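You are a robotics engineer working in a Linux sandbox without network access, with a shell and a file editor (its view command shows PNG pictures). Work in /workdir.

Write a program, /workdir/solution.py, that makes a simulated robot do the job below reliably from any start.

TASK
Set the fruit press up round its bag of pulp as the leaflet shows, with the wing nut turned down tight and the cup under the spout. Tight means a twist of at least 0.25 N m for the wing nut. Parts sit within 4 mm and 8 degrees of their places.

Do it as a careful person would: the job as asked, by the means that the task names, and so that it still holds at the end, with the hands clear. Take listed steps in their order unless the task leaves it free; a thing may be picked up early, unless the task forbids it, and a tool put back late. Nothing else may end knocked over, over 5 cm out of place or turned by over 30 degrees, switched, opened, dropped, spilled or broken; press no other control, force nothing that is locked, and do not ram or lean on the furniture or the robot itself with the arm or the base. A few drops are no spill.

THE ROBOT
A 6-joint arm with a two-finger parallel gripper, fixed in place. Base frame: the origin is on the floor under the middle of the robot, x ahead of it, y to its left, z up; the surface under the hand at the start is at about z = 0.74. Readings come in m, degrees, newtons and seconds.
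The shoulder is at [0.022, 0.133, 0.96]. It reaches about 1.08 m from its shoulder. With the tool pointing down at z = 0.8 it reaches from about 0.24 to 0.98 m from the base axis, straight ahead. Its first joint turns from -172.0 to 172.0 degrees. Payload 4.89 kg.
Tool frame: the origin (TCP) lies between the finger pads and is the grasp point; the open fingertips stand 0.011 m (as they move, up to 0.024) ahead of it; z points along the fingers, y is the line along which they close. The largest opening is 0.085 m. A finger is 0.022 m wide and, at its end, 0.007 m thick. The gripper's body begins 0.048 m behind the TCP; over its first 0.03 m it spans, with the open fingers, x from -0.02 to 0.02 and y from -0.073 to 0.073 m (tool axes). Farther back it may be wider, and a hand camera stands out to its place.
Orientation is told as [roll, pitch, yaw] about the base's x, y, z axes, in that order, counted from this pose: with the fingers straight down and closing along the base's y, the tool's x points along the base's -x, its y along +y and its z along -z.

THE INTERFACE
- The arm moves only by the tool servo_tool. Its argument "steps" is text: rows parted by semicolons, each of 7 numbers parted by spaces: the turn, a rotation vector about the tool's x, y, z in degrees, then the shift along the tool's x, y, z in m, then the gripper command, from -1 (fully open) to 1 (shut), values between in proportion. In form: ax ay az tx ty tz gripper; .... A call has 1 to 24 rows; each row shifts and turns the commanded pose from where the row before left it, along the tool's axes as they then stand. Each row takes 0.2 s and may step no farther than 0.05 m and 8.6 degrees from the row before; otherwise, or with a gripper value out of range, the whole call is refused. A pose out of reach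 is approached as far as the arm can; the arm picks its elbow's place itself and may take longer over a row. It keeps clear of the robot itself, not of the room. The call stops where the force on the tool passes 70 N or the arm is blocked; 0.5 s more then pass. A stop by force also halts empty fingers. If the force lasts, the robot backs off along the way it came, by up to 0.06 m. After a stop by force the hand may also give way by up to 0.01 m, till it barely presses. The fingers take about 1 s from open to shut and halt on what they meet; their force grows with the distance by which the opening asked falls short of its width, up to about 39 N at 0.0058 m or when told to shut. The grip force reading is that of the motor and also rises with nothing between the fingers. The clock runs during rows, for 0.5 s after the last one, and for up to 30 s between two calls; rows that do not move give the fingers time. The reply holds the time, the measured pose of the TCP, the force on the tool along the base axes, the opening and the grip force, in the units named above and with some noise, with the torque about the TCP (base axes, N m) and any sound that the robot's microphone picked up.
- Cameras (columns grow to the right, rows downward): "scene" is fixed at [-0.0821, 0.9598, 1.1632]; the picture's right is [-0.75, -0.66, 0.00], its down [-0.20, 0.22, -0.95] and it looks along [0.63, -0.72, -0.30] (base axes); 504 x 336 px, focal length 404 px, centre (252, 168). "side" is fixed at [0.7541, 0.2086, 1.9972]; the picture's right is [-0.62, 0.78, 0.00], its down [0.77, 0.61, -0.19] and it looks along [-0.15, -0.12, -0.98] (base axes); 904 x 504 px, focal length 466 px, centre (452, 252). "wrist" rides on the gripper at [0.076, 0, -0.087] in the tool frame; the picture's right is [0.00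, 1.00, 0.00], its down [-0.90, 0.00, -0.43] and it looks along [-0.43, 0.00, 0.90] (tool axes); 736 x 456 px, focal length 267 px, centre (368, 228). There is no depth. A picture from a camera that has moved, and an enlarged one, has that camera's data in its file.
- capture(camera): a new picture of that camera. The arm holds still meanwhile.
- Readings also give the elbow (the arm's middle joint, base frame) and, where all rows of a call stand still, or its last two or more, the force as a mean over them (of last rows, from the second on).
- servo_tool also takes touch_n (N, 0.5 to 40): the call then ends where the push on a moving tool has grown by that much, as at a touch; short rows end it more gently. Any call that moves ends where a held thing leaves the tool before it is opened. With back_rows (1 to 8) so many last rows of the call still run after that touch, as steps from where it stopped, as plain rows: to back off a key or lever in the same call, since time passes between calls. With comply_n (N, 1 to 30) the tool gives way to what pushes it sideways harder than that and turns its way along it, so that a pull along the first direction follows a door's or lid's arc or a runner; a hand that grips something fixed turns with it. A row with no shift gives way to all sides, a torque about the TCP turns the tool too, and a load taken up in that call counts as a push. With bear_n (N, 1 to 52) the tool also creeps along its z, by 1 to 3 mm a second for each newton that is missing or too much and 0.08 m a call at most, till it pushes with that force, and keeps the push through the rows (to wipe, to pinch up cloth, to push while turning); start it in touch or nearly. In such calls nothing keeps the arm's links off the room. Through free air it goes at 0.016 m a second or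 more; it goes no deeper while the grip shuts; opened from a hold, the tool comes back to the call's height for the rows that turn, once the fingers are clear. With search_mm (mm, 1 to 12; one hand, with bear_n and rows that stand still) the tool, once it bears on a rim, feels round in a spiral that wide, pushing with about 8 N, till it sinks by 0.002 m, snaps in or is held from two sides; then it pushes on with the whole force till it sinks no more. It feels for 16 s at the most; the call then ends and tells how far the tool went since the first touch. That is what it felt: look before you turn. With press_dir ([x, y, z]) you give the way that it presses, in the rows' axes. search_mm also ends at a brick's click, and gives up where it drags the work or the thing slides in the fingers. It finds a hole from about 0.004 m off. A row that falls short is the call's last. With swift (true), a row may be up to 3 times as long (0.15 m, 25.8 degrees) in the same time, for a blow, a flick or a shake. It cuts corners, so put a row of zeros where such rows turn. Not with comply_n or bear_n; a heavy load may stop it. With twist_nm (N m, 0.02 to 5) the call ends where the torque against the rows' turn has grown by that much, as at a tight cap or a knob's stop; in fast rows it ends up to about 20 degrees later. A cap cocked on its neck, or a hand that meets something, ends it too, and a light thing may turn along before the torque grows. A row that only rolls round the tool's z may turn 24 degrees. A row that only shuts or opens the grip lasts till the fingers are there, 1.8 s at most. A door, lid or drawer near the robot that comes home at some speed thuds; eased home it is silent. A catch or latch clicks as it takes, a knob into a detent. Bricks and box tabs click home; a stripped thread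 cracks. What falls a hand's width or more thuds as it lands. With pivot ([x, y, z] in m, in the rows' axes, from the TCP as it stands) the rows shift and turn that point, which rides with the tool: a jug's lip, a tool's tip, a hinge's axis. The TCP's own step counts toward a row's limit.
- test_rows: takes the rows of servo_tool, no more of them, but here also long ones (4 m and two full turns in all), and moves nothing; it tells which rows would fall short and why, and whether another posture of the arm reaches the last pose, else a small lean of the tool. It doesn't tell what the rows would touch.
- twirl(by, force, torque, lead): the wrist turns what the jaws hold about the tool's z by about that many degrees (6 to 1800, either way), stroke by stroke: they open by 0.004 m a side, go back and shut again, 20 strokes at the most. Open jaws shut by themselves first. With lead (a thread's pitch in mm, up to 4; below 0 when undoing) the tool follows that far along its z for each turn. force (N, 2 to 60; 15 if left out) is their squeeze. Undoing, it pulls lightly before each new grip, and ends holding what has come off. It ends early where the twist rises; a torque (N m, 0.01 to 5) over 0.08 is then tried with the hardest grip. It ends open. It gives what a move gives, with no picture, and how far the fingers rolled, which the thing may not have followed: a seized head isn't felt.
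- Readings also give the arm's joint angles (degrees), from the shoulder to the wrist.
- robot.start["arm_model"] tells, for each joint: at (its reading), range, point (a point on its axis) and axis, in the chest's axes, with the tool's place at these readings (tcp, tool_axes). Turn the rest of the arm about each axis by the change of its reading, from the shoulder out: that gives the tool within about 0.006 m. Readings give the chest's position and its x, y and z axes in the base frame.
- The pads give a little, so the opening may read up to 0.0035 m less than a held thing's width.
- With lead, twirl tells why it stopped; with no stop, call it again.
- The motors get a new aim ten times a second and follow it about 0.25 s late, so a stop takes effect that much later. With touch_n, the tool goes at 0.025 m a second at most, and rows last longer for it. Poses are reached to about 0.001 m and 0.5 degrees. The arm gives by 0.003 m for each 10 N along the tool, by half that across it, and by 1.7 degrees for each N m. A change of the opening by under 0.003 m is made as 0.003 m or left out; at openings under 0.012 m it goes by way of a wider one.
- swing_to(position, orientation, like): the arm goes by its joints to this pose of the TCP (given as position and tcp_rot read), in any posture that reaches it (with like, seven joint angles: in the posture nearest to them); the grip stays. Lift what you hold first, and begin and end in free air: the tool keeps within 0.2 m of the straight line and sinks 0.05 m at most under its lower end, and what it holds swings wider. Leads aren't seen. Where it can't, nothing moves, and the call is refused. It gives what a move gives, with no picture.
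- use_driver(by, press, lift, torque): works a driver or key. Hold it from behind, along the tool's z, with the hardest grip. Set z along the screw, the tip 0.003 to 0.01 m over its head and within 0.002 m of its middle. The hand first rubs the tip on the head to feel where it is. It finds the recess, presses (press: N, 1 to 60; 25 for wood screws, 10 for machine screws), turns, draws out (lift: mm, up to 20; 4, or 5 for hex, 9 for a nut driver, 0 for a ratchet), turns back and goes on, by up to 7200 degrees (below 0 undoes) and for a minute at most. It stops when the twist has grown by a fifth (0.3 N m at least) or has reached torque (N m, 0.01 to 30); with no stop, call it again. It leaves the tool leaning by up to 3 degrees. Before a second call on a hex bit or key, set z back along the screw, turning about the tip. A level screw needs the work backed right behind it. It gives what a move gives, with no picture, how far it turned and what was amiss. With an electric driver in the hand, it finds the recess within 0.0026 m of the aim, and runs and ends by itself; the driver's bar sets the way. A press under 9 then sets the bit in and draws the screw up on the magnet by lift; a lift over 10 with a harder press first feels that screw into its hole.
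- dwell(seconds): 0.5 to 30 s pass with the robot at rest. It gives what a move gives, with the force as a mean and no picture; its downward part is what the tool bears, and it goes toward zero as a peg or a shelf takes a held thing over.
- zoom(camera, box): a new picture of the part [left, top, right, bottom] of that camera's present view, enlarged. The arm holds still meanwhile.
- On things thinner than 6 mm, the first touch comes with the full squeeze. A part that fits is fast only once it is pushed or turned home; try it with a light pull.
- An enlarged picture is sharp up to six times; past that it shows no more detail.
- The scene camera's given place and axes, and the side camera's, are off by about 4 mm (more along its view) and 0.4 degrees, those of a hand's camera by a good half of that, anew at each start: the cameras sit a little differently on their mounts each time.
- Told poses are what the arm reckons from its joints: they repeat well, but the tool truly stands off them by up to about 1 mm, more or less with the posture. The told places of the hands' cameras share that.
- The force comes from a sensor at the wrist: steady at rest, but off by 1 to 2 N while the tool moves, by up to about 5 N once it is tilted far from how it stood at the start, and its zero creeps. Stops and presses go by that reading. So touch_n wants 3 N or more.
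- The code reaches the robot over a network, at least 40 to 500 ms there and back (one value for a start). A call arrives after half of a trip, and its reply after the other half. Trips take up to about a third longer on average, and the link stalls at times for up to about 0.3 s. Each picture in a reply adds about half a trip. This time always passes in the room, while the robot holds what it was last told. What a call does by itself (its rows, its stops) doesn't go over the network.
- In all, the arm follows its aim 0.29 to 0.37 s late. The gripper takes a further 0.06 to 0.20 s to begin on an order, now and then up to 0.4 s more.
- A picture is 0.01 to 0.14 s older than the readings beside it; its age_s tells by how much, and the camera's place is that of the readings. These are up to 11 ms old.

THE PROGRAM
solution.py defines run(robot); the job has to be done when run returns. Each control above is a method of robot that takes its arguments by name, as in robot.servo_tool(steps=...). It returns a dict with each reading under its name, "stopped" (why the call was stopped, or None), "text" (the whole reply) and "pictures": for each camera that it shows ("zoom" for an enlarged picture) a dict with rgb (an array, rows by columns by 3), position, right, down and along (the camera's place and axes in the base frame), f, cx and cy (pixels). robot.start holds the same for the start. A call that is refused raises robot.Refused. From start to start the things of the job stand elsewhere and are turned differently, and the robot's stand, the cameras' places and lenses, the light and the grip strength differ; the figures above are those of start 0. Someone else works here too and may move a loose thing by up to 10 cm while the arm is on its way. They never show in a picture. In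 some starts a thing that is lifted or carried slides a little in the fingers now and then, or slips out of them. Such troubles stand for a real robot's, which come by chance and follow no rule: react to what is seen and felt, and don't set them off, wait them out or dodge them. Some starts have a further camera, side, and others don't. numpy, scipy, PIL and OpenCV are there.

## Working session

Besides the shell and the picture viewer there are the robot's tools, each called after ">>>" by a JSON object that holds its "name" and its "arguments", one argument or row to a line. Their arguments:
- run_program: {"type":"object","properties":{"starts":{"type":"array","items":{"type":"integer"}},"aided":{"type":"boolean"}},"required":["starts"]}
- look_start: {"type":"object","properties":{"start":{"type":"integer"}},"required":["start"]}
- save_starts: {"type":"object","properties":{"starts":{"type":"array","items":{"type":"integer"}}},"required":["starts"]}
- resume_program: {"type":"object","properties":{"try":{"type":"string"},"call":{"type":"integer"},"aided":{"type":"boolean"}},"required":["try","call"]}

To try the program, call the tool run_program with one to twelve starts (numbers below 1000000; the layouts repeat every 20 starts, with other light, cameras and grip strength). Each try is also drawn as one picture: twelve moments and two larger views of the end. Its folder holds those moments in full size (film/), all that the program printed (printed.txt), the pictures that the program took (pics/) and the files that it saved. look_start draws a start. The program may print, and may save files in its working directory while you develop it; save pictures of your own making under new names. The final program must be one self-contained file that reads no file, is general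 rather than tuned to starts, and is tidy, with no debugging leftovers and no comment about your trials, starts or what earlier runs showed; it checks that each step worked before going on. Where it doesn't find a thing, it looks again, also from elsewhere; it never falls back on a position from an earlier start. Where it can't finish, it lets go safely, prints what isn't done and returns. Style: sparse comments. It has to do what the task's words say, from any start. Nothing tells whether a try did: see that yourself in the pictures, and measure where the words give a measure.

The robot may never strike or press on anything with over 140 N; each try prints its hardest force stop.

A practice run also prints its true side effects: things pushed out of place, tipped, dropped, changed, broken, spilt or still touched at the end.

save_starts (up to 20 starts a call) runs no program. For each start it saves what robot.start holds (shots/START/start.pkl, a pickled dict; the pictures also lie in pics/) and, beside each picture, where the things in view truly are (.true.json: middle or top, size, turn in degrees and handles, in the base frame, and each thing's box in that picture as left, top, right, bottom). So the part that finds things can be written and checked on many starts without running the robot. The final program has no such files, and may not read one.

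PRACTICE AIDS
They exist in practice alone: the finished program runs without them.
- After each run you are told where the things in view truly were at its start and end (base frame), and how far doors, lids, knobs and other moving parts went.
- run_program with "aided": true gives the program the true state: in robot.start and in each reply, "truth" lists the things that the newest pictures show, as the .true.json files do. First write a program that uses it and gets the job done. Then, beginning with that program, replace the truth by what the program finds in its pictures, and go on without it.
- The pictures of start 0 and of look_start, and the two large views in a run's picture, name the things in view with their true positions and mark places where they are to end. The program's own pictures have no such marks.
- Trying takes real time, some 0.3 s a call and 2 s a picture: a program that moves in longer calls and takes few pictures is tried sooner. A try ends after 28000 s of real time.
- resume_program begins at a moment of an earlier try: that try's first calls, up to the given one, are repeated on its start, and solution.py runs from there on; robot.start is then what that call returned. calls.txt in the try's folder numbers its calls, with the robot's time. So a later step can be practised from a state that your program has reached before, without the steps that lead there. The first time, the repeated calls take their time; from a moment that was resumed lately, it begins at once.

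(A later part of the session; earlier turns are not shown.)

```bash
cd /workdir && cat src/g_robot.py src/h_find.py
```

```text
# ---------------------------------------------------------------- moving and looking

class Worker:
    """The arm with its camera and what it knows of the table."""

    def __init__(self, robot):
        self.robot, self.arm = robot, Arm(robot)
        picture = robot.start["pictures"]["wrist"]
        self.lens, self.grey = inv(self.arm.tool) @ camera_of(picture), np.full(3, 5.0)
        first = View(picture, self.arm.tool, self.arm.width, self.lens, self.grey)
        self.f, self.centre, self.size = first.f, first.centre, first.size
        self.things, self.bounds, self.trail = [], [], []
        self.press = self.held = self.grasp = self.grip = None

    def others(self, *skip):
        return [t for t in self.things if t not in skip]

    def bodies(self, *skip):
        return [t.body for t in self.others(*skip)]

    def look(self, points=None):
        """A picture, enlarged on the points if there are any."""
        if points is None:
            picture = self.robot.capture(camera="wrist")["pictures"]["wrist"]
        else:
            q = apply(inv(self.arm.tool @ self.lens), points)
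            pixels = np.clip(self.f * q[:, :2] / np.maximum(q[:, 2:], 0.01) + self.centre, 0, self.size)
            half = self.size / 2 * np.clip(((np.ptp(pixels, axis=0) + 24) / self.size).max(), 0.25, 1)
            middle = np.clip((pixels.min(0) + pixels.max(0)) / 2, half, self.size - half)
            box = [int(round(v)) for v in (*middle - half, *middle + half)]
            picture = self.robot.zoom(camera="wrist", box=box)["pictures"]["zoom"]
        if self.held:
            self.held.pose = self.arm.tool @ self.grip
        return View(picture, self.arm.tool, self.arm.width, self.lens, self.grey)

    def lowest(self, tool):
        points = hand_corners(tool, self.arm.width)
        if self.held:
            points = np.vstack([points, apply(tool @ self.grip, self.held.kind.mesh.points)])
        return points[:, 2].min()

    def over(self, tool, level):
        """The pose raised till all is `level` over the table, and drawn in if it is out of reach there."""
        T = raised(tool, max(0, TABLE + level - self.lowest(tool)))
        inward = -unit(T[:3, 3] * (1, 1, 0))
        return next((U for U in (pose(d * inward) @ T for d in (0, 0.02, 0.05, 0.1)) if self.arm.solve(U) is not None), None)

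    def is_free(self, poses, room, margin):
        joints = None
        for T in poses:
            joints = self.arm.solve(T, joints)
            if joints is None or room.links(self.arm.links(joints)) < 0.005:
                return False
            if room.hand(T, self.arm.width) < margin:
                return False
            if self.held and room.load(apply(T @ self.grip, self.held.kind.cloud[::3])) < margin:
                return False
        return True

    def skim(self, goal, room):
        """A way for the held thing, round what lies about and no higher than need be."""
        kind, start = self.held.kind, self.arm.tool
        middle = apply(self.grip, kind.mesh.middle)
        shape = np.vstack([apply(self.grip, kind.cloud), hand_cloud(self.arm.width)]) - middle
        lane = room.lane(self.press.pose, apply(start, middle), apply(goal, middle), shape @ goal[:3, :3].T, kind.mesh.radius)
        split = max(len(lane) - 14, len(lane) // 2)
        last = [pose(p - apply(goal, middle)) @ goal for p in lane[split:]]
        turns = self.arm.swing(start, last[0], split + 1)
        if not turns:
            return []
        way = []
        for T, mark in zip(levelled(turns), np.linspace(0, split, len(turns))):
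            p = [np.interp(mark, range(len(lane)), column) for column in lane.T]
            T = turn(EZ, bearing(p) - bearing(apply(T, middle))) @ T
            way.append(pose(p - apply(T, middle)) @ T)
        way += last[1:]
        heights = []
        for T in way:
            options = T[2, 3] + TABLE - self.lowest(T) + np.arange(0.02, 0.3, 0.008)
            heights.append(next((z for z in options if self.is_free([raised(T, z - T[2, 3])], room, 0.012)), 2))
        if max(heights) == 2:
            return []
        heights[0], heights[-1] = max(heights[0], start[2, 3]), max(heights[-1], goal[2, 3])
        apart = np.abs(np.subtract.outer(range(len(way)), range(len(way))))
        heights = (heights - 0.025 * np.maximum(apart - 2, 0)).max(1)
        return [raised(T, z - T[2, 3]) for T, z in zip(way, heights)]

    def ways(self, goal, room):
        """Ways from over the hand to over the goal, the lowest first."""
        if self.held:
            yield self.skim(goal, room)
        for level in (0.11, 0.15, 0.185, 0.22, 0.26, 0.29):
            a, b = (self.over(T, level) for T in (self.arm.tool, goal))
            swing = [] if a is None or b is None else self.arm.swing(a, b)
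            swing = [raised(T, max(0, TABLE + level - self.lowest(T))) for T in swing]
            if swing and self.is_free(swing, room, 0.012):
                yield [a, *swing[1:-1], b]

    def route(self, goal, leeway=0.0):
        """A way up and across, and a way down to the goal; None if there is none."""
        start, room = self.arm.tool, Room(self.others(self.held), [(way, level + leeway) for way, level in self.bounds])
        for way in filter(None, self.ways(goal, room)):
            ends = ((start, way[0]), (goal, way[-1]))
            if all(self.is_free(line(end, top, 0.015), room, 0.003) for end, top in ends if norm((end - top)[:2, 3]) > MM):
                across = through([start, way[0], *way[:-1:3 if self.held else 2], way[-1], way[-1]], 0.035)
                down = through([way[-1], goal, goal], 0.02)
                if (not self.held or self.is_free(across[2:], room, 0.004)) and self.arm.allows(across + down):
                    return across, down
        return None

    def holding(self):
        return bool(self.held) and abs(self.arm.width - self.grasp.width) < 0.005

    def move(self, path, **options):
        if not self.arm.follow(path, **options):
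            raise Trouble(f"the arm {self.arm.stopped}")
        if self.held and not self.holding():
            raise Trouble(f"the {self.held.kind.name} left the fingers")

    def withdraw(self, goal):
        """Takes the open fingers away; a stop as they lose touch with something is no matter."""
        if not any(self.arm.follow(line(self.arm.tool, goal, 0.008) + [goal]) for _ in range(3)):
            raise Trouble(f"the arm {self.arm.stopped}")

    def travel(self, goal, route=None):
        route = route or self.route(goal) or self.route(goal, 0.05)
        if route is None:
            raise Trouble("there is no free way")
        across, down = route
        self.trail = []
        if self.lowest(goal) > TABLE + 0.1 and not self.held:
            self.move(across + down)
        else:
            self.move(across)
            self.move(down, touch_n=8)

    def go_see(self, point, distance, yaw, lean):
        """Brings the camera to look at a point from about that side; False if it can't."""
        room = Room(self.things, self.bounds)
        options = [(y, s, d) for y in range(-180, 180, 30) for s in (0, 12, 25, 35, 45) for d in (1, 0.85, 1.15)]
        options.sort(key=lambda o: abs(o[0]) / 30 + abs(o[1] - lean) / 12 + abs(o[2] - 1) * 5)
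        goals = (upright(apply(spot(*point, yaw + turned) @ turn(EY, -slant), (0, 0, distance * factor)), yaw + turned, 8.5 - slant)
                 @ pose(-self.lens[:3, 3]) for turned, slant, factor in options)
        refused = []
        for goal in goals:
            fresh = all(norm((goal - T)[:3, 3]) > 0.08 for T in refused)
            if fresh and len(refused) < 8 and norm(goal[:2, 3]) > 0.28 and self.is_free([goal], room, 0.025):
                route = self.route(goal) or self.route(goal, 0.05)
                if route:
                    self.travel(goal, route)
                    return True
                refused.append(goal)
        return False


class Finder(Worker):
    """Finds the press and the parts."""

    COUNTS = {BASKET: 2, PLATE: 2, HOLDER: 1, BLOCK: 4, NUT: 1, DISC: 1, WASHER: 1, CUP: 1, PIN: 2}

    def __init__(self, robot):
        super().__init__(robot)
        self.standing, self.lost, self.sought = 2, [], []

    def on_press(self, x, y, z=0.0):
        return apply(self.press.pose, (x, y, z))

    @property
    def back(self):
        return bearing(-self.press.pose[:3, 0])

    def over_board(self, points, margin=0.0):
        x, y, _ = apply(inv(self.press.pose), points).T
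        return (np.abs(x - 0.0441) < 0.1477 + margin) & (np.abs(y) < 0.1077 + margin)

    def of_kind(self, kind):
        return [t for t in self.things if t.kind is kind]

    def surroundings(self):
        return Room(self.others(*self.of_kind(LEAFLET)), [])

    def loose(self):
        return [t for t in self.things if t.kind in self.COUNTS and not t.step]

    def find_press(self):
        first = 0.7 * bearing(self.arm.tool[:3, 3])
        floor = grid(shift(z=TABLE), (-0.6, 1.1), (-1.1, 1.1), PRESS.grain)
        for yaw in first + np.array([0, -40, 40, -80, 80]):
            if not self.go_see(apply(turn(EZ, yaw), (0.6, 0, TABLE)), 0.68, yaw, 20):
                continue
            for merit, T in detect([self.look()], PRESS, floor, [], 1):
                if merit > 0.2 and self.measure_press(T):
                    return
        raise Trouble("the press wasn't found")

    def measure_press(self, guess):
        """Looks at the press from above at three turns of the wrist."""
        self.things = [Thing(PRESS, guess)]
        middle, yaw = guess[:3, 3], bearing(guess[:3, 3])
        around = middle + [(x, y, z) for x in (-0.16, 0.16) for y in (-0.16, 0.16) for z in (0, 0.06)]
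        views = []
        for turned in (-115, 0, 115):
            self.travel(upright(middle + 0.34 * EZ, yaw + turned))
            views.append(self.look(around))
        found = detect(views, PRESS, grid(guess, (-0.06, 0.06), (-0.06, 0.06), PRESS.grain), [], 1)
        self.things = []
        guesses = [T @ shift(x, y) for _, T in [*found, (0, guess)] for x in (-0.006, 0, 0.006) for y in (-0.006, 0, 0.006)]
        support, T, lens = max((calibrate(views, PRESS.mesh, T, self.lens) for T in guesses), key=lambda c: c[0])
        if support < 0.65:
            return False
        self.lens = lens
        self.press = Thing(PRESS, spot(*T[:3, 3], bearing(T[:3, 0])))
        self.things = [self.press]
        beside = grid(T, (-0.12, 0.16), (-0.22, 0.22), 0.008)
        logs = np.vstack([np.log(v.sample(v.smooth[None], 0, beside[v.sees(beside, self.bodies())]) + 6) for v in views])
        self.grey = np.median(logs[np.ptp(logs - np.median(logs, 0), axis=1) < 0.15], 0)
        return True

    def find_leaflet(self):
        self.go_see(self.on_press(-0.15, 0, 0.1), 0.6, self.back, 35)
        places = grid(self.press.pose, (-0.6, 0.2), (-0.7, 0.7), LEAFLET.grain)
        found = detect([self.look()], LEAFLET, places, self.bodies(), 1)
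        self.things += [Thing(LEAFLET, T) for merit, T in found if merit > 0.12]

    def missing(self):
        return [kind for kind, count in self.COUNTS.items() if len(self.of_kind(kind)) < count]

    def holes(self):
        return [holder.pose @ spot(x, 0, 0.025, 90) for holder in self.of_kind(HOLDER) for x in (0.0218, -0.0218)]

    def in_holder(self, thing):
        return thing.kind is PIN and any(norm((hole - thing.pose)[:3, 3]) < 0.004 for hole in self.holes())

    def add(self, kind, T, views):
        self.things.append(Thing(kind, T))
        if kind is HOLDER:
            holes = sorted(self.holes(), key=lambda hole: -PIN.weigh(views, hole, self.bodies(), 0.002)[0])
            self.things += [Thing(PIN, hole) for hole in holes[:self.standing]]

    def forget(self, thing):
        pins = [t for t in self.things if thing.kind is HOLDER and self.in_holder(t)]
        self.standing = len(pins) if thing.kind is HOLDER else self.standing
        self.things, self.lost = self.others(thing, *pins), [thing, *self.lost[:3]]

    def view_of(self, point, distance, yaw, lean, reach=0.26):
        self.go_see(point, distance, yaw, lean)
        flat = grid(pose(point, self.press.pose[:3, :3]), (-reach, reach), (-reach, reach), reach / 3)
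        return self.look(flat)

    def gather(self, views):
        """Adds the upright parts that show in the views and are still missing."""
        for kind in self.missing():
            if kind is not PIN:
                places = grid(self.press.pose, (-0.35, 0.28), (-0.68, 0.68), kind.grain)
                for merit, T in detect(views, kind, places, self.bodies(), self.COUNTS[kind] - len(self.of_kind(kind))):
                    free = np.mean(self.surroundings().tree.query(apply(T, kind.cloud))[0] < 0.003) < 0.05
                    if merit > 0.48 and free and not self.over_board(apply(T, kind.mesh.middle), 0.005):
                        self.add(kind, T, views)

    def survey(self):
        """Looks over both halves of the table, then closer wherever something may hide."""
        for side in (1, -1):
            outward = bearing(side * self.press.pose[:3, 1])
            self.gather([self.view_of(self.on_press(0.05, side * 0.33), 0.55, self.back, 15),
                         self.view_of(self.on_press(0, side * 0.3), 0.55, outward, 15)])
        for x, y in [(x, side * y) for y in (0.25, 0.47) for side in (-1, 1) for x in (0.14, -0.14)] + [(0.16, 0)]:
            if self.missing():
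                self.gather([self.view_of(self.on_press(x, y), 0.4, self.back, 0)])
        points = apply(inv(self.press.pose), np.vstack([apply(t.pose, t.kind.mesh.points) for t in self.things]))
        for way in (-EX, EY, -EY):
            normal = self.press.pose[:3, :3] @ way
            self.bounds.append((normal, normal @ self.press.pose[:3, 3] + max((points @ way).max() + 0.1, 0.4)))


class Seeker(Finder):
    """Finds parts that have been moved or have fallen."""

    def perches(self, point, reach, step):
        """Spots round a point where a thing may lie: on the table, or on top of what stands there."""
        spots = grid(shift(*point[:2], TABLE), (-reach, reach), (-reach, reach), step)
        spots = spots[apply(inv(self.press.pose), spots)[:, 0] < 0.25]
        for normal, level in self.bounds:
            spots = spots[spots @ normal < level]
        cloud = self.surroundings().points
        for p, near in zip(spots, cKDTree(cloud[:, :2]).query_ball_point(spots[:, :2], 0.004)):
            p[2] = cloud[near, 2].max(initial=TABLE)
        return spots

    def footing(self, kind, T, room):
        """1 if a thing could rest at T; less if it would sink in or fall over, 0 if the place is taken."""
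        points, middle = apply(T, kind.cloud), apply(T, kind.mesh.middle)
        covered = hidden(middle + EZ, points[::5], [t.body for t in self.of_kind(LEAFLET)]).mean() > 0.15
        if covered or overlaps(kind, T, [t.pose for t in self.of_kind(kind)]):
            return 0.0
        heights = points[:, 2] - TABLE - BOARD * self.over_board(points, -0.004)
        feet = points[np.minimum(heights, room.tree.query(points, distance_upper_bound=0.005)[0]) < 0.005, :2]
        overhang = -cv2.pointPolygonTest(cv2.convexHull(np.float32(feet)), middle[:2], True) if len(feet) else 1
        propped = max(ramp(heights.min(), 0.002, 0.006), ramp(kind.nearest_rest(T)[0], 10, 20))
        return 1 - max(0.45 * ramp(-heights.min(), 0.003, 0.007), 0.45 * ramp(overhang, 0.004, 0.012), 0.05 * propped)

    def locate(self, views, kind, places, guesses):
        """Poses of a thing that may lie any way up or lean on something, as (merit, pose), the best first."""
        others, room = self.bodies(), self.surroundings()

        def ranked(fits):
            return sorted(((merit * self.footing(kind, T, room), T) for merit, T in fits), key=merit_of, reverse=True)

        guesses = guesses + [T for view in views for _, T in rummage(view, kind, places, others)]
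        rough = ranked(kind.weigh(views, T, others, 0.008, 12) for T in guesses)
        return ranked(kind.judge(views, T, others, 0.006, 12) for _, T in rough[:6])

    def flattened(self, views, kind, T):
        """The pose fitted anew as lying flat on the table or on what is under it, if that fits about as well."""
        others = self.bodies()
        tilt, k, T = kind.nearest_rest(T)
        middle = pose(kind.mesh.middle)
        flat = T @ middle @ turn(unit(np.cross(kind.rests[k][0][2, :3], T[2, :3])), tilt) @ inv(middle)
        under = [TABLE, TABLE + BOARD, *self.perches(apply(T, kind.mesh.middle), 0, 1)[:, 2]]
        rise = min(np.array(under) - apply(flat, kind.mesh.points)[:, 2].min(), key=abs)
        if tilt > 14 or abs(rise) > 0.004:
            return T
        merit, flat = kind.weigh(views, raised(flat, rise), others, 0.003)
        return flat if merit > kind.weigh(views, T, others, 0.001)[0] - 0.1 else T

    def recover(self, kind, views, places, doubtful):
        """Looks closely at what might be a missing thing in the views; True if one is surely found."""
        guesses = [self.press.pose @ step.target for step in STEPS if step.kind is kind] + self.holes() * (kind is PIN)
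        for merit, T in self.locate(views, kind, places, guesses + [t.pose for t in self.lost if t.kind is kind]):
            middle, size = apply(T, kind.mesh.middle), kind.mesh.radius
            if merit < kind.proof / 3 or any(norm(middle - p) < 0.025 for _, _, p in doubtful):
                continue
            close = [self.view_of(middle, 0.2 + size, self.back + a, 25, 0.03 + size) for a in (0, 120, -120)]
            merit, T = self.locate(close, kind, self.perches(middle, 0.02 + size / 2, kind.grain / 2), [T])[0]
            T = self.flattened(close, kind, T)
            if merit > kind.proof:
                self.add(kind, T, close)
                return True
            doubtful.append((merit, T, middle))
        return False

    def review(self, views):
        """Forgets the loose things that the views ought to show but don't."""
        for thing in [t for t in self.loose() if not self.in_holder(t)]:
            points, others = apply(thing.pose, thing.kind.skin), self.bodies(thing)
            showing = [v for v in views if v.sees(points, others).mean() > 0.85 and angle(v.eye - thing.middle, EZ) < 45]
            if showing:
                merit, T = thing.kind.judge(showing, thing.pose, others, 0.004)
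                if merit < 0.45 or gap(T, thing.pose)[0] > 0.004:
                    self.forget(thing)

    def look_round(self, point, wanted):
        """Looks about a point from three sides, and on over the table till none of the wanted kind is missing."""
        stride, reach = (0.16, 0.13) if wanted is PIN else (0.25, 0.26)
        beyond = grid(self.press.pose, (-0.17, 0.12), (-0.49, 0.49), stride)
        doubtful = {kind: [] for kind in self.COUNTS}
        for p in [np.r_[point[:2], TABLE], *sorted(beyond, key=lambda p: norm(p - point))]:
            views = [self.view_of(p, 0.45, self.back + turned, 12, reach) for turned in (0, 110, -110)]
            self.review(views)
            for kind, tried in doubtful.items():
                while kind in self.missing() and self.recover(kind, views, self.perches(p, reach + 0.04, kind.grain), tried):
                    pass
            if wanted not in self.missing():
                return
        if wanted in self.sought:
            raise Failure(f"a {wanted.name} isn't found")
        self.sought.append(wanted)
        for merit, T, _ in sorted(doubtful[wanted], key=merit_of)[-1:]:
            if merit > 0.45:
                self.add(wanted, T, views)
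```

```bash
cd /workdir && cat src/i_hand.py
```

```text
# ---------------------------------------------------------------- picking and placing

WIDE, EASED = 0.016, 0.007
NEAR, ASKEW = 0.0034, 6.5
# A block that is hemmed in can be taken askew: it rolls up on an edge as the pads close.
CANTS = [(SAME, 0.0)] + [(block_roll(a), 0.0024) for a in (17, -17)]


def awkwardness(tools, shoulder):
    """Cost of tool poses by their lean, their camera's slant, the turn of the wrist and the stretch of the arm."""
    stretch = norm(tools[..., :3, 3] - 0.26 * tools[..., :3, 2] + 0.1 * EZ - shoulder)
    lean = np.degrees(np.arccos(np.clip(-tools[..., 2, 2], -1, 1)))
    slant = np.degrees(np.arccos(np.clip(0.43 * tools[..., 2, 0] - 0.9 * tools[..., 2, 2], -1, 1)))
    wrist = wrap(np.degrees(np.arctan2(-tools[..., 0, 1], tools[..., 1, 1]) - np.arctan2(tools[..., 1, 3], tools[..., 0, 3])))
    cost = (lean / 32) ** 2 + (slant / 70) ** 2 + (wrist / 230) ** 4 + 2 * ramp(stretch, 0.85, 0.92) ** 2
    return np.where((lean > 72) | (stretch > 0.92), np.inf, cost)


def cheapest(costs, extra):
    """The index with the least cost plus extra(index), and that sum."""
    best = (None, np.inf)
    for k in np.argsort(costs):
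        if costs[k] >= best[1] - 0.1:
            break
        total = costs[k] + extra(k)
        if total < best[1]:
            best = (k, total)
    return best


def retreat(kind, T, tool, width):
    """Poses by which the open fingers get off a thing at T, steeply or along their length, and up; or none."""
    for way in (unit(tool[2, :3] * (1, 0, 1)), -EZ):
        path = [tool @ pose(d * way) for d in (0.008, 0.016, 0.03, 0.045)]
        path += [raised(path[-1], dz) for dz in (0.03, 0.07)]
        if all(hand_gap(apply(inv(U) @ T, kind.cloud), width + EASED, 0.002) > 0.001 for U in path):
            return path
    return []


class Planner(Seeker):
    """Chooses grasps and spare places."""

    def clear(self, room, tool, width, margin):
        return hand_corners(tool, width)[:, 2].min() > TABLE + 0.7 * margin and room.hand(tool, width, 0.002) >= margin

    def crowding(self, room, stops, margin):
        """Cost of passing through (tool pose, opening) stops; infinite where one isn't possible."""
        least, joints, bent = 0.008, None, 0.0
        if not all(self.clear(room, *stop, margin) for stop in stops):
            return np.inf
        for tool, _ in (stops[0], *stops[3:]):
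            joints = self.arm.solve(tool, joints)
            if joints is None or room.links(self.arm.links(joints)) < 0.01:
                return np.inf
            bent = max(bent, ramp(abs(joints[5]), 155, 172))
        for tool, width in stops:
            least = room.hand(raised(tool, 0.006), width, least)
        return 2 * ramp(least, 0.008, 0.0015) ** 2 + bent

    def taking(self, room, T, grasp, margin=0.0017):
        """Crowding as a thing at T is gripped."""
        tool, width = T @ grasp.pose, grasp.width
        path = self.clear(room, tool, width, margin) and retreat(grasp.kind, T, tool, width)
        if not path:
            return np.inf
        return self.crowding(room, [(tool, width)] + [(U, width + WIDE) for U in (tool, *path[1::2])], margin)

    def leaving(self, room, step, twin, grasp, grip, margin=0.0017):
        """Crowding as a thing with that pose in the hand is brought to a step's place and let go."""
        target, local, width = self.press.pose @ step.target, twin @ inv(grip), grasp.width
        tool = target @ local
        path = self.clear(room, tool, width + EASED, margin) and retreat(grasp.kind, target @ twin, tool, width)
        if not path:
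            return np.inf
        stops = [(tool, width + EASED), (tool, width), (path[1], width + EASED), (path[3], width + EASED)]
        return self.crowding(room, stops + [(target @ offset @ local, width) for offset in step.way[::-1]], margin)

    def plan(self, thing, step, shunned):
        """The best (grasp, twin to pick it as, twin to place it as), or None."""
        options = [g for g in grasps_for(thing.kind) if g not in shunned and (g.cost < ROUGH or not step.kind)]
        tools = np.array([g.pose for g in options])[:, None]
        cants = CANTS if thing.kind is BLOCK else [(SAME, 0)]
        sources = np.array([inv(thing.pose) @ raised(thing.pose, dz) @ T @ twin
                            for T, dz in cants for twin in thing.kind.twins])
        picks = awkwardness(thing.pose @ sources @ tools, self.arm.shoulder)
        picks += np.repeat([1.5 * (dz > 0) for _, dz in cants], len(thing.kind.twins))
        places = awkwardness(self.press.pose @ step.target @ step.twins @ tools, self.arm.shoulder)
        room, chosen = Room(self.others(thing), self.bounds), {}

        def extra(k):
            grasp = options[k]
            if not grasp.fits:
                return np.inf
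            i, picking = cheapest(picks[k], lambda n: self.taking(room, thing.pose @ sources[n], grasp))
            if i is None:
                return np.inf
            j, placing = cheapest(places[k], lambda n: self.leaving(room, step, step.twins[n], grasp, inv(grasp.pose)))
            if j is not None:
                chosen[k] = (grasp, sources[i], step.twins[j])
            return picking + placing - picks[k].min() - places[k].min()

        k, _ = cheapest(np.array([g.cost for g in options]) + picks.min(1) + places.min(1), extra)
        return chosen.get(k)

    def spare_spots(self, thing):
        """Two free spots on the table."""
        spots = np.vstack([grid(self.press.pose, (-0.14, 0.12), ys, 0.02) for ys in ((-0.48, -0.2), (0.2, 0.48))])
        taken = np.vstack([apply(t.pose, t.kind.cloud[::4]) for t in self.others(thing)])
        free = cKDTree(taken[:, :2]).query(spots[:, :2])[0] - thing.kind.mesh.radius
        costs = 4 * ramp(free, 0.1, 0) + norm(spots - thing.middle) + 3 * ramp(abs(norm(spots[:, :2]) - 0.6), 0.08, 0.4)
        costs[free < 0.012] = np.inf
        best = []
        while len(best) < 2 and np.isfinite(costs.min()):
            best.append(spots[costs.argmin()])
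            costs[norm(spots - best[-1]) < 0.1] = np.inf
        return best

    def spare_steps(self, thing, lays, step=None):
        """Ways to put a thing on the table; with a step, only such as bring it nearer to that."""
        spots = apply(inv(self.press.pose), np.reshape(self.spare_spots(thing), (-1, 3))) * (1, 1, 0)
        for (lay, upright_then), p in product(lays, spots):
            turns = [yaw @ lay for yaw in SPUN[::2]]
            if step and not upright_then:
                turns = [T for T in turns if self.leads_on(thing, self.press.pose @ pose(p) @ T, step)]
            if turns:
                yield Step("spare place", None, p / MM, 0, [(0, 0, 25)], [T @ twin for T in turns for twin in thing.kind.twins])

    def leads_on(self, thing, T, step):
        """Whether a thing lying at T could go to the step's place or be laid a better way."""
        before, thing.pose = thing.pose, T
        goals = chain([step], self.spare_steps(thing, thing.kind.lays(thing.kind.nearest_rest(T)[1])))
        found = step.kind is not thing.kind or any(self.plan(thing, goal, []) for goal in goals)
        thing.pose = before
        return found

    def choose(self, step, shunned):
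        """The next transfer for a step, as (thing, step, plan); no plan if the thing can't be gripped.
        What lies astray on the press goes first, and what can't go straight to its place goes to a spare one."""
        target = apply(self.press.pose, step.target[:3, 3])
        strays = [t for t in self.loose() if t.middle[2] > TABLE + 0.06 and self.over_board(t.middle)]
        fitting = sorted((t for t in self.loose() if t.kind is step.kind), key=lambda t: norm(t.middle - target))
        things = sorted(strays, key=lambda t: -t.middle[2]) or fitting
        if not things:
            raise Trouble(f"no {step.kind.name} is found")
        direct = [(t, step) for t in things if t in fitting and len(strays) < 2]
        spares = ((t, spare) for t in things
                  for spare in self.spare_steps(t, t.kind.lays(max(2, t.kind.nearest_rest(t.pose)[1] + 1)), step))
        for thing, goal in chain(direct, spares):
            plan = self.plan(thing, goal, shunned)
            if plan:
                return thing, goal, plan
        return things[0], step, None


class Handler(Planner):
    """Picks parts up and seats them."""

    def points_of(self, *things):
        return np.vstack([apply(t.pose, t.kind.mesh.points) for t in things])

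    def recheck(self, thing):
        """Looks at a resting thing again; True if it is still about there."""
        if self.in_holder(thing):
            holder = self.of_kind(HOLDER)[0]
            local = inv(holder.pose) @ thing.pose
            merit, T = HOLDER.judge([self.look(self.points_of(holder, thing))], holder.pose, self.bodies(holder), 0.004)
            if merit > 0.35:
                holder.pose, thing.pose = T, T @ local
            return merit > 0.35
        views, others = [self.look(self.points_of(thing))], self.bodies(thing)
        if thing.kind is PIN:
            T, merit = fit(views, PIN.mesh, thing.pose, lying(PIN, thing.pose, 0.7, 2), others, 0.002)
        else:
            merit, T = thing.kind.judge(views, thing.pose, others, 0.005)
        if merit > 0.4:
            thing.pose = T
        return merit > 0.4

    def hover(self, thing, grasp, twin):
        """Where the hand waits before a grasp, and where it grips."""
        goal = thing.pose @ twin @ grasp.pose
        path = retreat(thing.kind, thing.pose @ twin, goal, grasp.width)
        return path[3] if path else raised(goal, 0.045), goal

    def pick(self, thing, grasp, twin):
        arm = self.arm
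        arm.command = jaw_command(grasp.width + WIDE)
        self.travel(self.hover(thing, grasp, twin)[0])
        if not self.recheck(thing):
            self.forget(self.of_kind(HOLDER)[0] if self.in_holder(thing) else thing)
            raise Trouble(f"the {thing.kind.name} has moved")
        above, goal = self.hover(thing, grasp, twin)
        self.trail = [above]
        if arm.follow(line(arm.tool, above, 0.01) + line(above, goal, 0.004) + [goal], touch_n=5):
            if gap(arm.tool, goal)[0] > 0.0006:
                self.move([goal, goal])
        elif gap(arm.tool, goal)[0] > 0.0025:
            raise Trouble(f"the fingers don't get round the {thing.kind.name}")
        arm.jaws(0)
        if not grasp.width - 0.0045 < arm.width < grasp.width + 0.004:
            arm.jaws(grasp.width + WIDE)
            self.forget(thing)
            raise Trouble(f"the {thing.kind.name} isn't in the fingers")
        self.held, self.grasp, self.trail = thing, grasp, []
        self.grip = inv(arm.tool) @ thing.pose @ twin
        self.grip[1, 3] = inv(grasp.pose)[1, 3]
        self.lift()

    def lift(self):
        """Raises the held thing, first drawing it out if it lies under the tray or the spout."""
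        points = apply(inv(self.press.pose) @ self.held.pose, self.held.kind.cloud)
        outward = unit(points.mean(0) * (1, 1, 0))
        for distance in np.arange(0, 0.2, 0.005):
            x, y, z = (points + distance * outward).T
            if z.min() > 0.05 or not np.any((np.hypot(x, y) < 0.1) | ((np.abs(x - 0.1) < 0.046) & (np.abs(y) < 0.016))):
                break
        if distance:
            low = raised(self.arm.tool, 0.003)
            self.move([low] + line(low, pose(self.press.pose[:3, :3] @ outward * distance) @ low, 0.005), touch_n=10)
        self.move(line(self.arm.tool, raised(self.arm.tool, 0.03), 0.008))

    def drag(self, thing):
        """Draws a flat thing that is hemmed in into the open, under the shut fingertips."""
        arm, room, points = self.arm, Room(self.others(thing), self.bounds), apply(thing.pose, thing.kind.cloud)
        top = points[points[:, 2] > points[:, 2].max() - 0.002].mean(0)

        def crowding(way):
            end = top + way
            scraping = np.mean([room.load(points + k * way + 0.002 * EZ) < 0.0015 for k in np.linspace(0.1, 1, 10)])
            near = sum(ramp(room.load([end + z * EZ], far), far, far - 0.06) for z, far in ((0.01, 0.06), (0.08, 0.11)))
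            edge = ramp(apply(inv(self.press.pose), end)[0], 0.1, 0.2) + ramp(norm(end[:2]), 0.8, 1)
            return 4 * scraping + near + 2 * edge + norm(way)

        ways = [d * T[:3, 0] for T in SPUN for d in (0.04, 0.08, 0.12) if top[2] < TABLE + 0.04]
        ways = sorted(ways, key=crowding)[:8]
        arm.jaws(0)
        for lean, way, yaw in product((0, 25, 50), ways, sorted(range(-150, 180, 30), key=abs)):
            tool = upright(top, bearing(top) + yaw, lean) @ shift(0.011 * (lean > 0), 0, -lead(0))
            path = [raised(tool, 0.03), tool, pose(way) @ tool, pose(way + 0.03 * EZ) @ tool]
            if self.is_free(through(path, 0.01), room, 0.0015) and self.route(path[0]):
                self.travel(path[0])
                self.trail = [path[0]]
                arm.follow(line(arm.tool, raised(tool, -0.004), 0.003), touch_n=3)
                arm.follow(line(arm.tool, pose(way) @ arm.tool, 0.0052), bear_n=6, press_dir=(-arm.tool[2, :3]).tolist())
                return self.release()
        raise Trouble(f"the {thing.kind.name} can't be gripped where it lies")

    def sight_load(self, view):
        thing, pads = self.held, self.arm.tool @ self.grasp.pads
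        merit, thing.pose = track(view, thing.kind, thing.pose, pads, self.bodies(thing))
        self.grip = inv(self.arm.tool) @ thing.pose
        return merit

    def sight_press(self, view):
        """The press as it appears from this posture of the arm."""
        stiffness = slack(SAME, (1.2, 1.2, 0.6), (0.05, 0.05, 0.2))
        return fit([view], PRESS.mesh, self.press.pose, stiffness, self.bodies(self.press), 0.003)[0]

    def sight_place(self, view, step):
        """Where the held thing belongs; the second basket half, pins and plates go by what stands already."""
        if step.kind is None:
            return self.press.pose @ step.target
        place = self.sight_press(view) @ step.target
        if step.kind is BASKET:
            aside = sum((inv(self.press.pose @ step.target) @ t.pose)[1, 3] for t in self.of_kind(BASKET) if t.step)
            return place @ shift(y=np.clip(aside, -0.0015, 0.0015))
        if step.kind not in (PIN, PLATE):
            return place
        halves = [inv(place) @ fit([view], BASKET.mesh, t.pose, lying(BASKET, t.pose, 1.5, 1), self.bodies(t), 0.003)[0]
                  for t in self.of_kind(BASKET)]
        if step.kind is PLATE:
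            wall = max(halves, key=lambda T: T[0, 0])
            return place @ shift(*np.clip(0.5 * wall[:2, 3] + (0.0004, 0), -0.001, 0.001))
        eyes = [min(apply(T, [(0.011, 0.0836, 0), (0.011, -0.0836, 0)]), key=lambda p: abs(p[1])) for T in halves]
        return place @ spot(*np.mean(eyes, 0)[:2], 0, wrap(bearing(eyes[0] - eyes[1]), 180) / 2)

    def sight(self, step):
        """Sees the held thing and its place in one picture."""
        self.held.pose = self.arm.tool @ self.grip
        near = apply(self.press.pose @ step.target, [(x, y, -0.02) for x in (-0.1, 0.1) for y in (-0.1, 0.1)])
        view = self.look(np.vstack([near, self.points_of(self.held), self.on_press(0, 0, 0.07) if step.kind else near]))
        self.sight_load(view)
        return self.sight_place(view, step)

    def lower(self, entry, goal):
        """Goes straight down over `entry`, and over to the goal just above it; how far above it something is felt."""
        drop = self.arm.tool[2, 3] - goal[2, 3]
        heights = [drop]
        while heights[-1] > -0.007:
            heights.append(heights[-1] - (0.004 if 0.008 < heights[-1] < drop - 0.012 else 0.0014))
        aside = (entry - goal)[:3, 3] * (1, 1, 0)
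        self.arm.follow([pose(h * EZ + aside * ramp(h, 0.003, 0.007)) @ goal for h in heights[1:]], touch_n=4)
        if not self.holding():
            raise Trouble(f"the {self.held.kind.name} left the fingers")
        return self.arm.tool[2, 3] - goal[2, 3]

    def aim(self, step, twin):
        """The held thing's place as seen from here, provided that the hand can still put it there."""
        place = self.sight(step)
        room = Room(self.others(self.held), self.bounds)
        if np.isinf(self.leaving(room, step, twin, self.grasp, self.grip, 0.0002)):
            raise Trouble(f"the {self.held.kind.name} has slid too far")
        return place

    def bring(self, step, twin):
        """Carries the held thing along the step's way, up to the last point over its place."""
        self.travel(self.press.pose @ step.target @ step.way[0] @ twin @ inv(self.grip))
        for offset in step.way[1:]:
            self.trail.append(self.arm.tool)
            goal = self.aim(step, twin) @ offset @ twin @ inv(self.grip)
            self.move(line(self.arm.tool, goal, 0.004) + [goal], touch_n=5)

    def seat(self, step, twin):
        """Lowers the held thing home; where it catches, it is eased up and tried a little aside."""
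        arm = self.arm
        self.trail.append(arm.tool)
        for x, y in [(0, 0), (0, 0), (-1, 0), (1, 0), (0, 1), (0, -1), (-1, 1), (1, -1), (1, 1), (-1, -1)]:
            place = self.aim(step, twin) @ shift(1.3 * MM * x, 1.3 * MM * y)
            entry, goal = (place @ offset @ twin @ inv(self.grip) for offset in (step.way[-1], SAME))
            entry = raised(entry, arm.tool[2, 3] - entry[2, 3])
            self.move(line(arm.tool, entry, 0.003) + [entry], touch_n=5)
            if self.lower(entry, goal) < step.slack:
                return
            self.move([raised(arm.tool, 0.005)] * 2)
        raise Trouble(f"the {step.name} doesn't go home")

    def release(self):
        arm, thing, path = self.arm, self.held, []
        if thing:
            thing.pose = arm.tool @ self.grip
            path = retreat(thing.kind, thing.pose, arm.tool, self.grasp.width)
            arm.jaws(self.grasp.width + EASED)
        self.held, self.trail = None, []
        self.withdraw(path[3] if path else raised(arm.tool, 0.045))

    def put_down(self):
        """Lays the held thing on a spare place, as nearly upright as the grip allows."""
        room, local, kind = Room(self.others(self.held), self.bounds), inv(self.grip), self.held.kind
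        for spare in self.spare_steps(self.held, [*kind.lays(), (kind.rests[0][0], True)]):
            costs = awkwardness(self.press.pose @ spare.target @ spare.twins @ local, self.arm.shoulder)
            k, _ = cheapest(costs, lambda n: self.leaving(room, spare, spare.twins[n], self.grasp, self.grip, 0.0005))
            if k is not None:
                self.bring(spare, spare.twins[k])
                self.seat(spare, spare.twins[k])
                return self.release()
        raise Trouble(f"there is no place for the {self.held.kind.name}")

    def misfit(self, view, thing):
        """How far (m, degrees) a placed thing is seen to be off, taken to rest level, and how surely."""
        kind, press = thing.kind, self.sight_press(view)
        place = press @ thing.step.target
        off = inv(place) @ thing.pose
        guess = place @ (turn(EZ, bearing(off[:3, 0])) if kind.spins else min(kind.twins, key=lambda t: gap(off, t)[1]))
        guess[:2, 3] += (thing.middle - apply(guess, kind.mesh.middle))[:2]
        T, support = fit([view], kind.mesh, guess, lying(kind, guess, 3, 4), self.bodies(thing), 0.004)
        if support > 0.5:
            thing.pose = self.press.pose @ inv(press) @ T
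        return *kind.miss(T, place), support

    def inspect(self, things):
        """Looks at placed things; those that aren't seen in their places are looked for anew."""
        view = self.look(np.vstack([self.points_of(*things), self.points_of(self.press)[::40]]))
        for thing in things:
            if view.sees(apply(thing.pose, thing.kind.skin), self.bodies(thing)).mean() > 0.2:
                off, turned, support = self.misfit(view, thing)
                if off > NEAR or turned > ASKEW or support < 0.4:
                    self.forget(thing)
```

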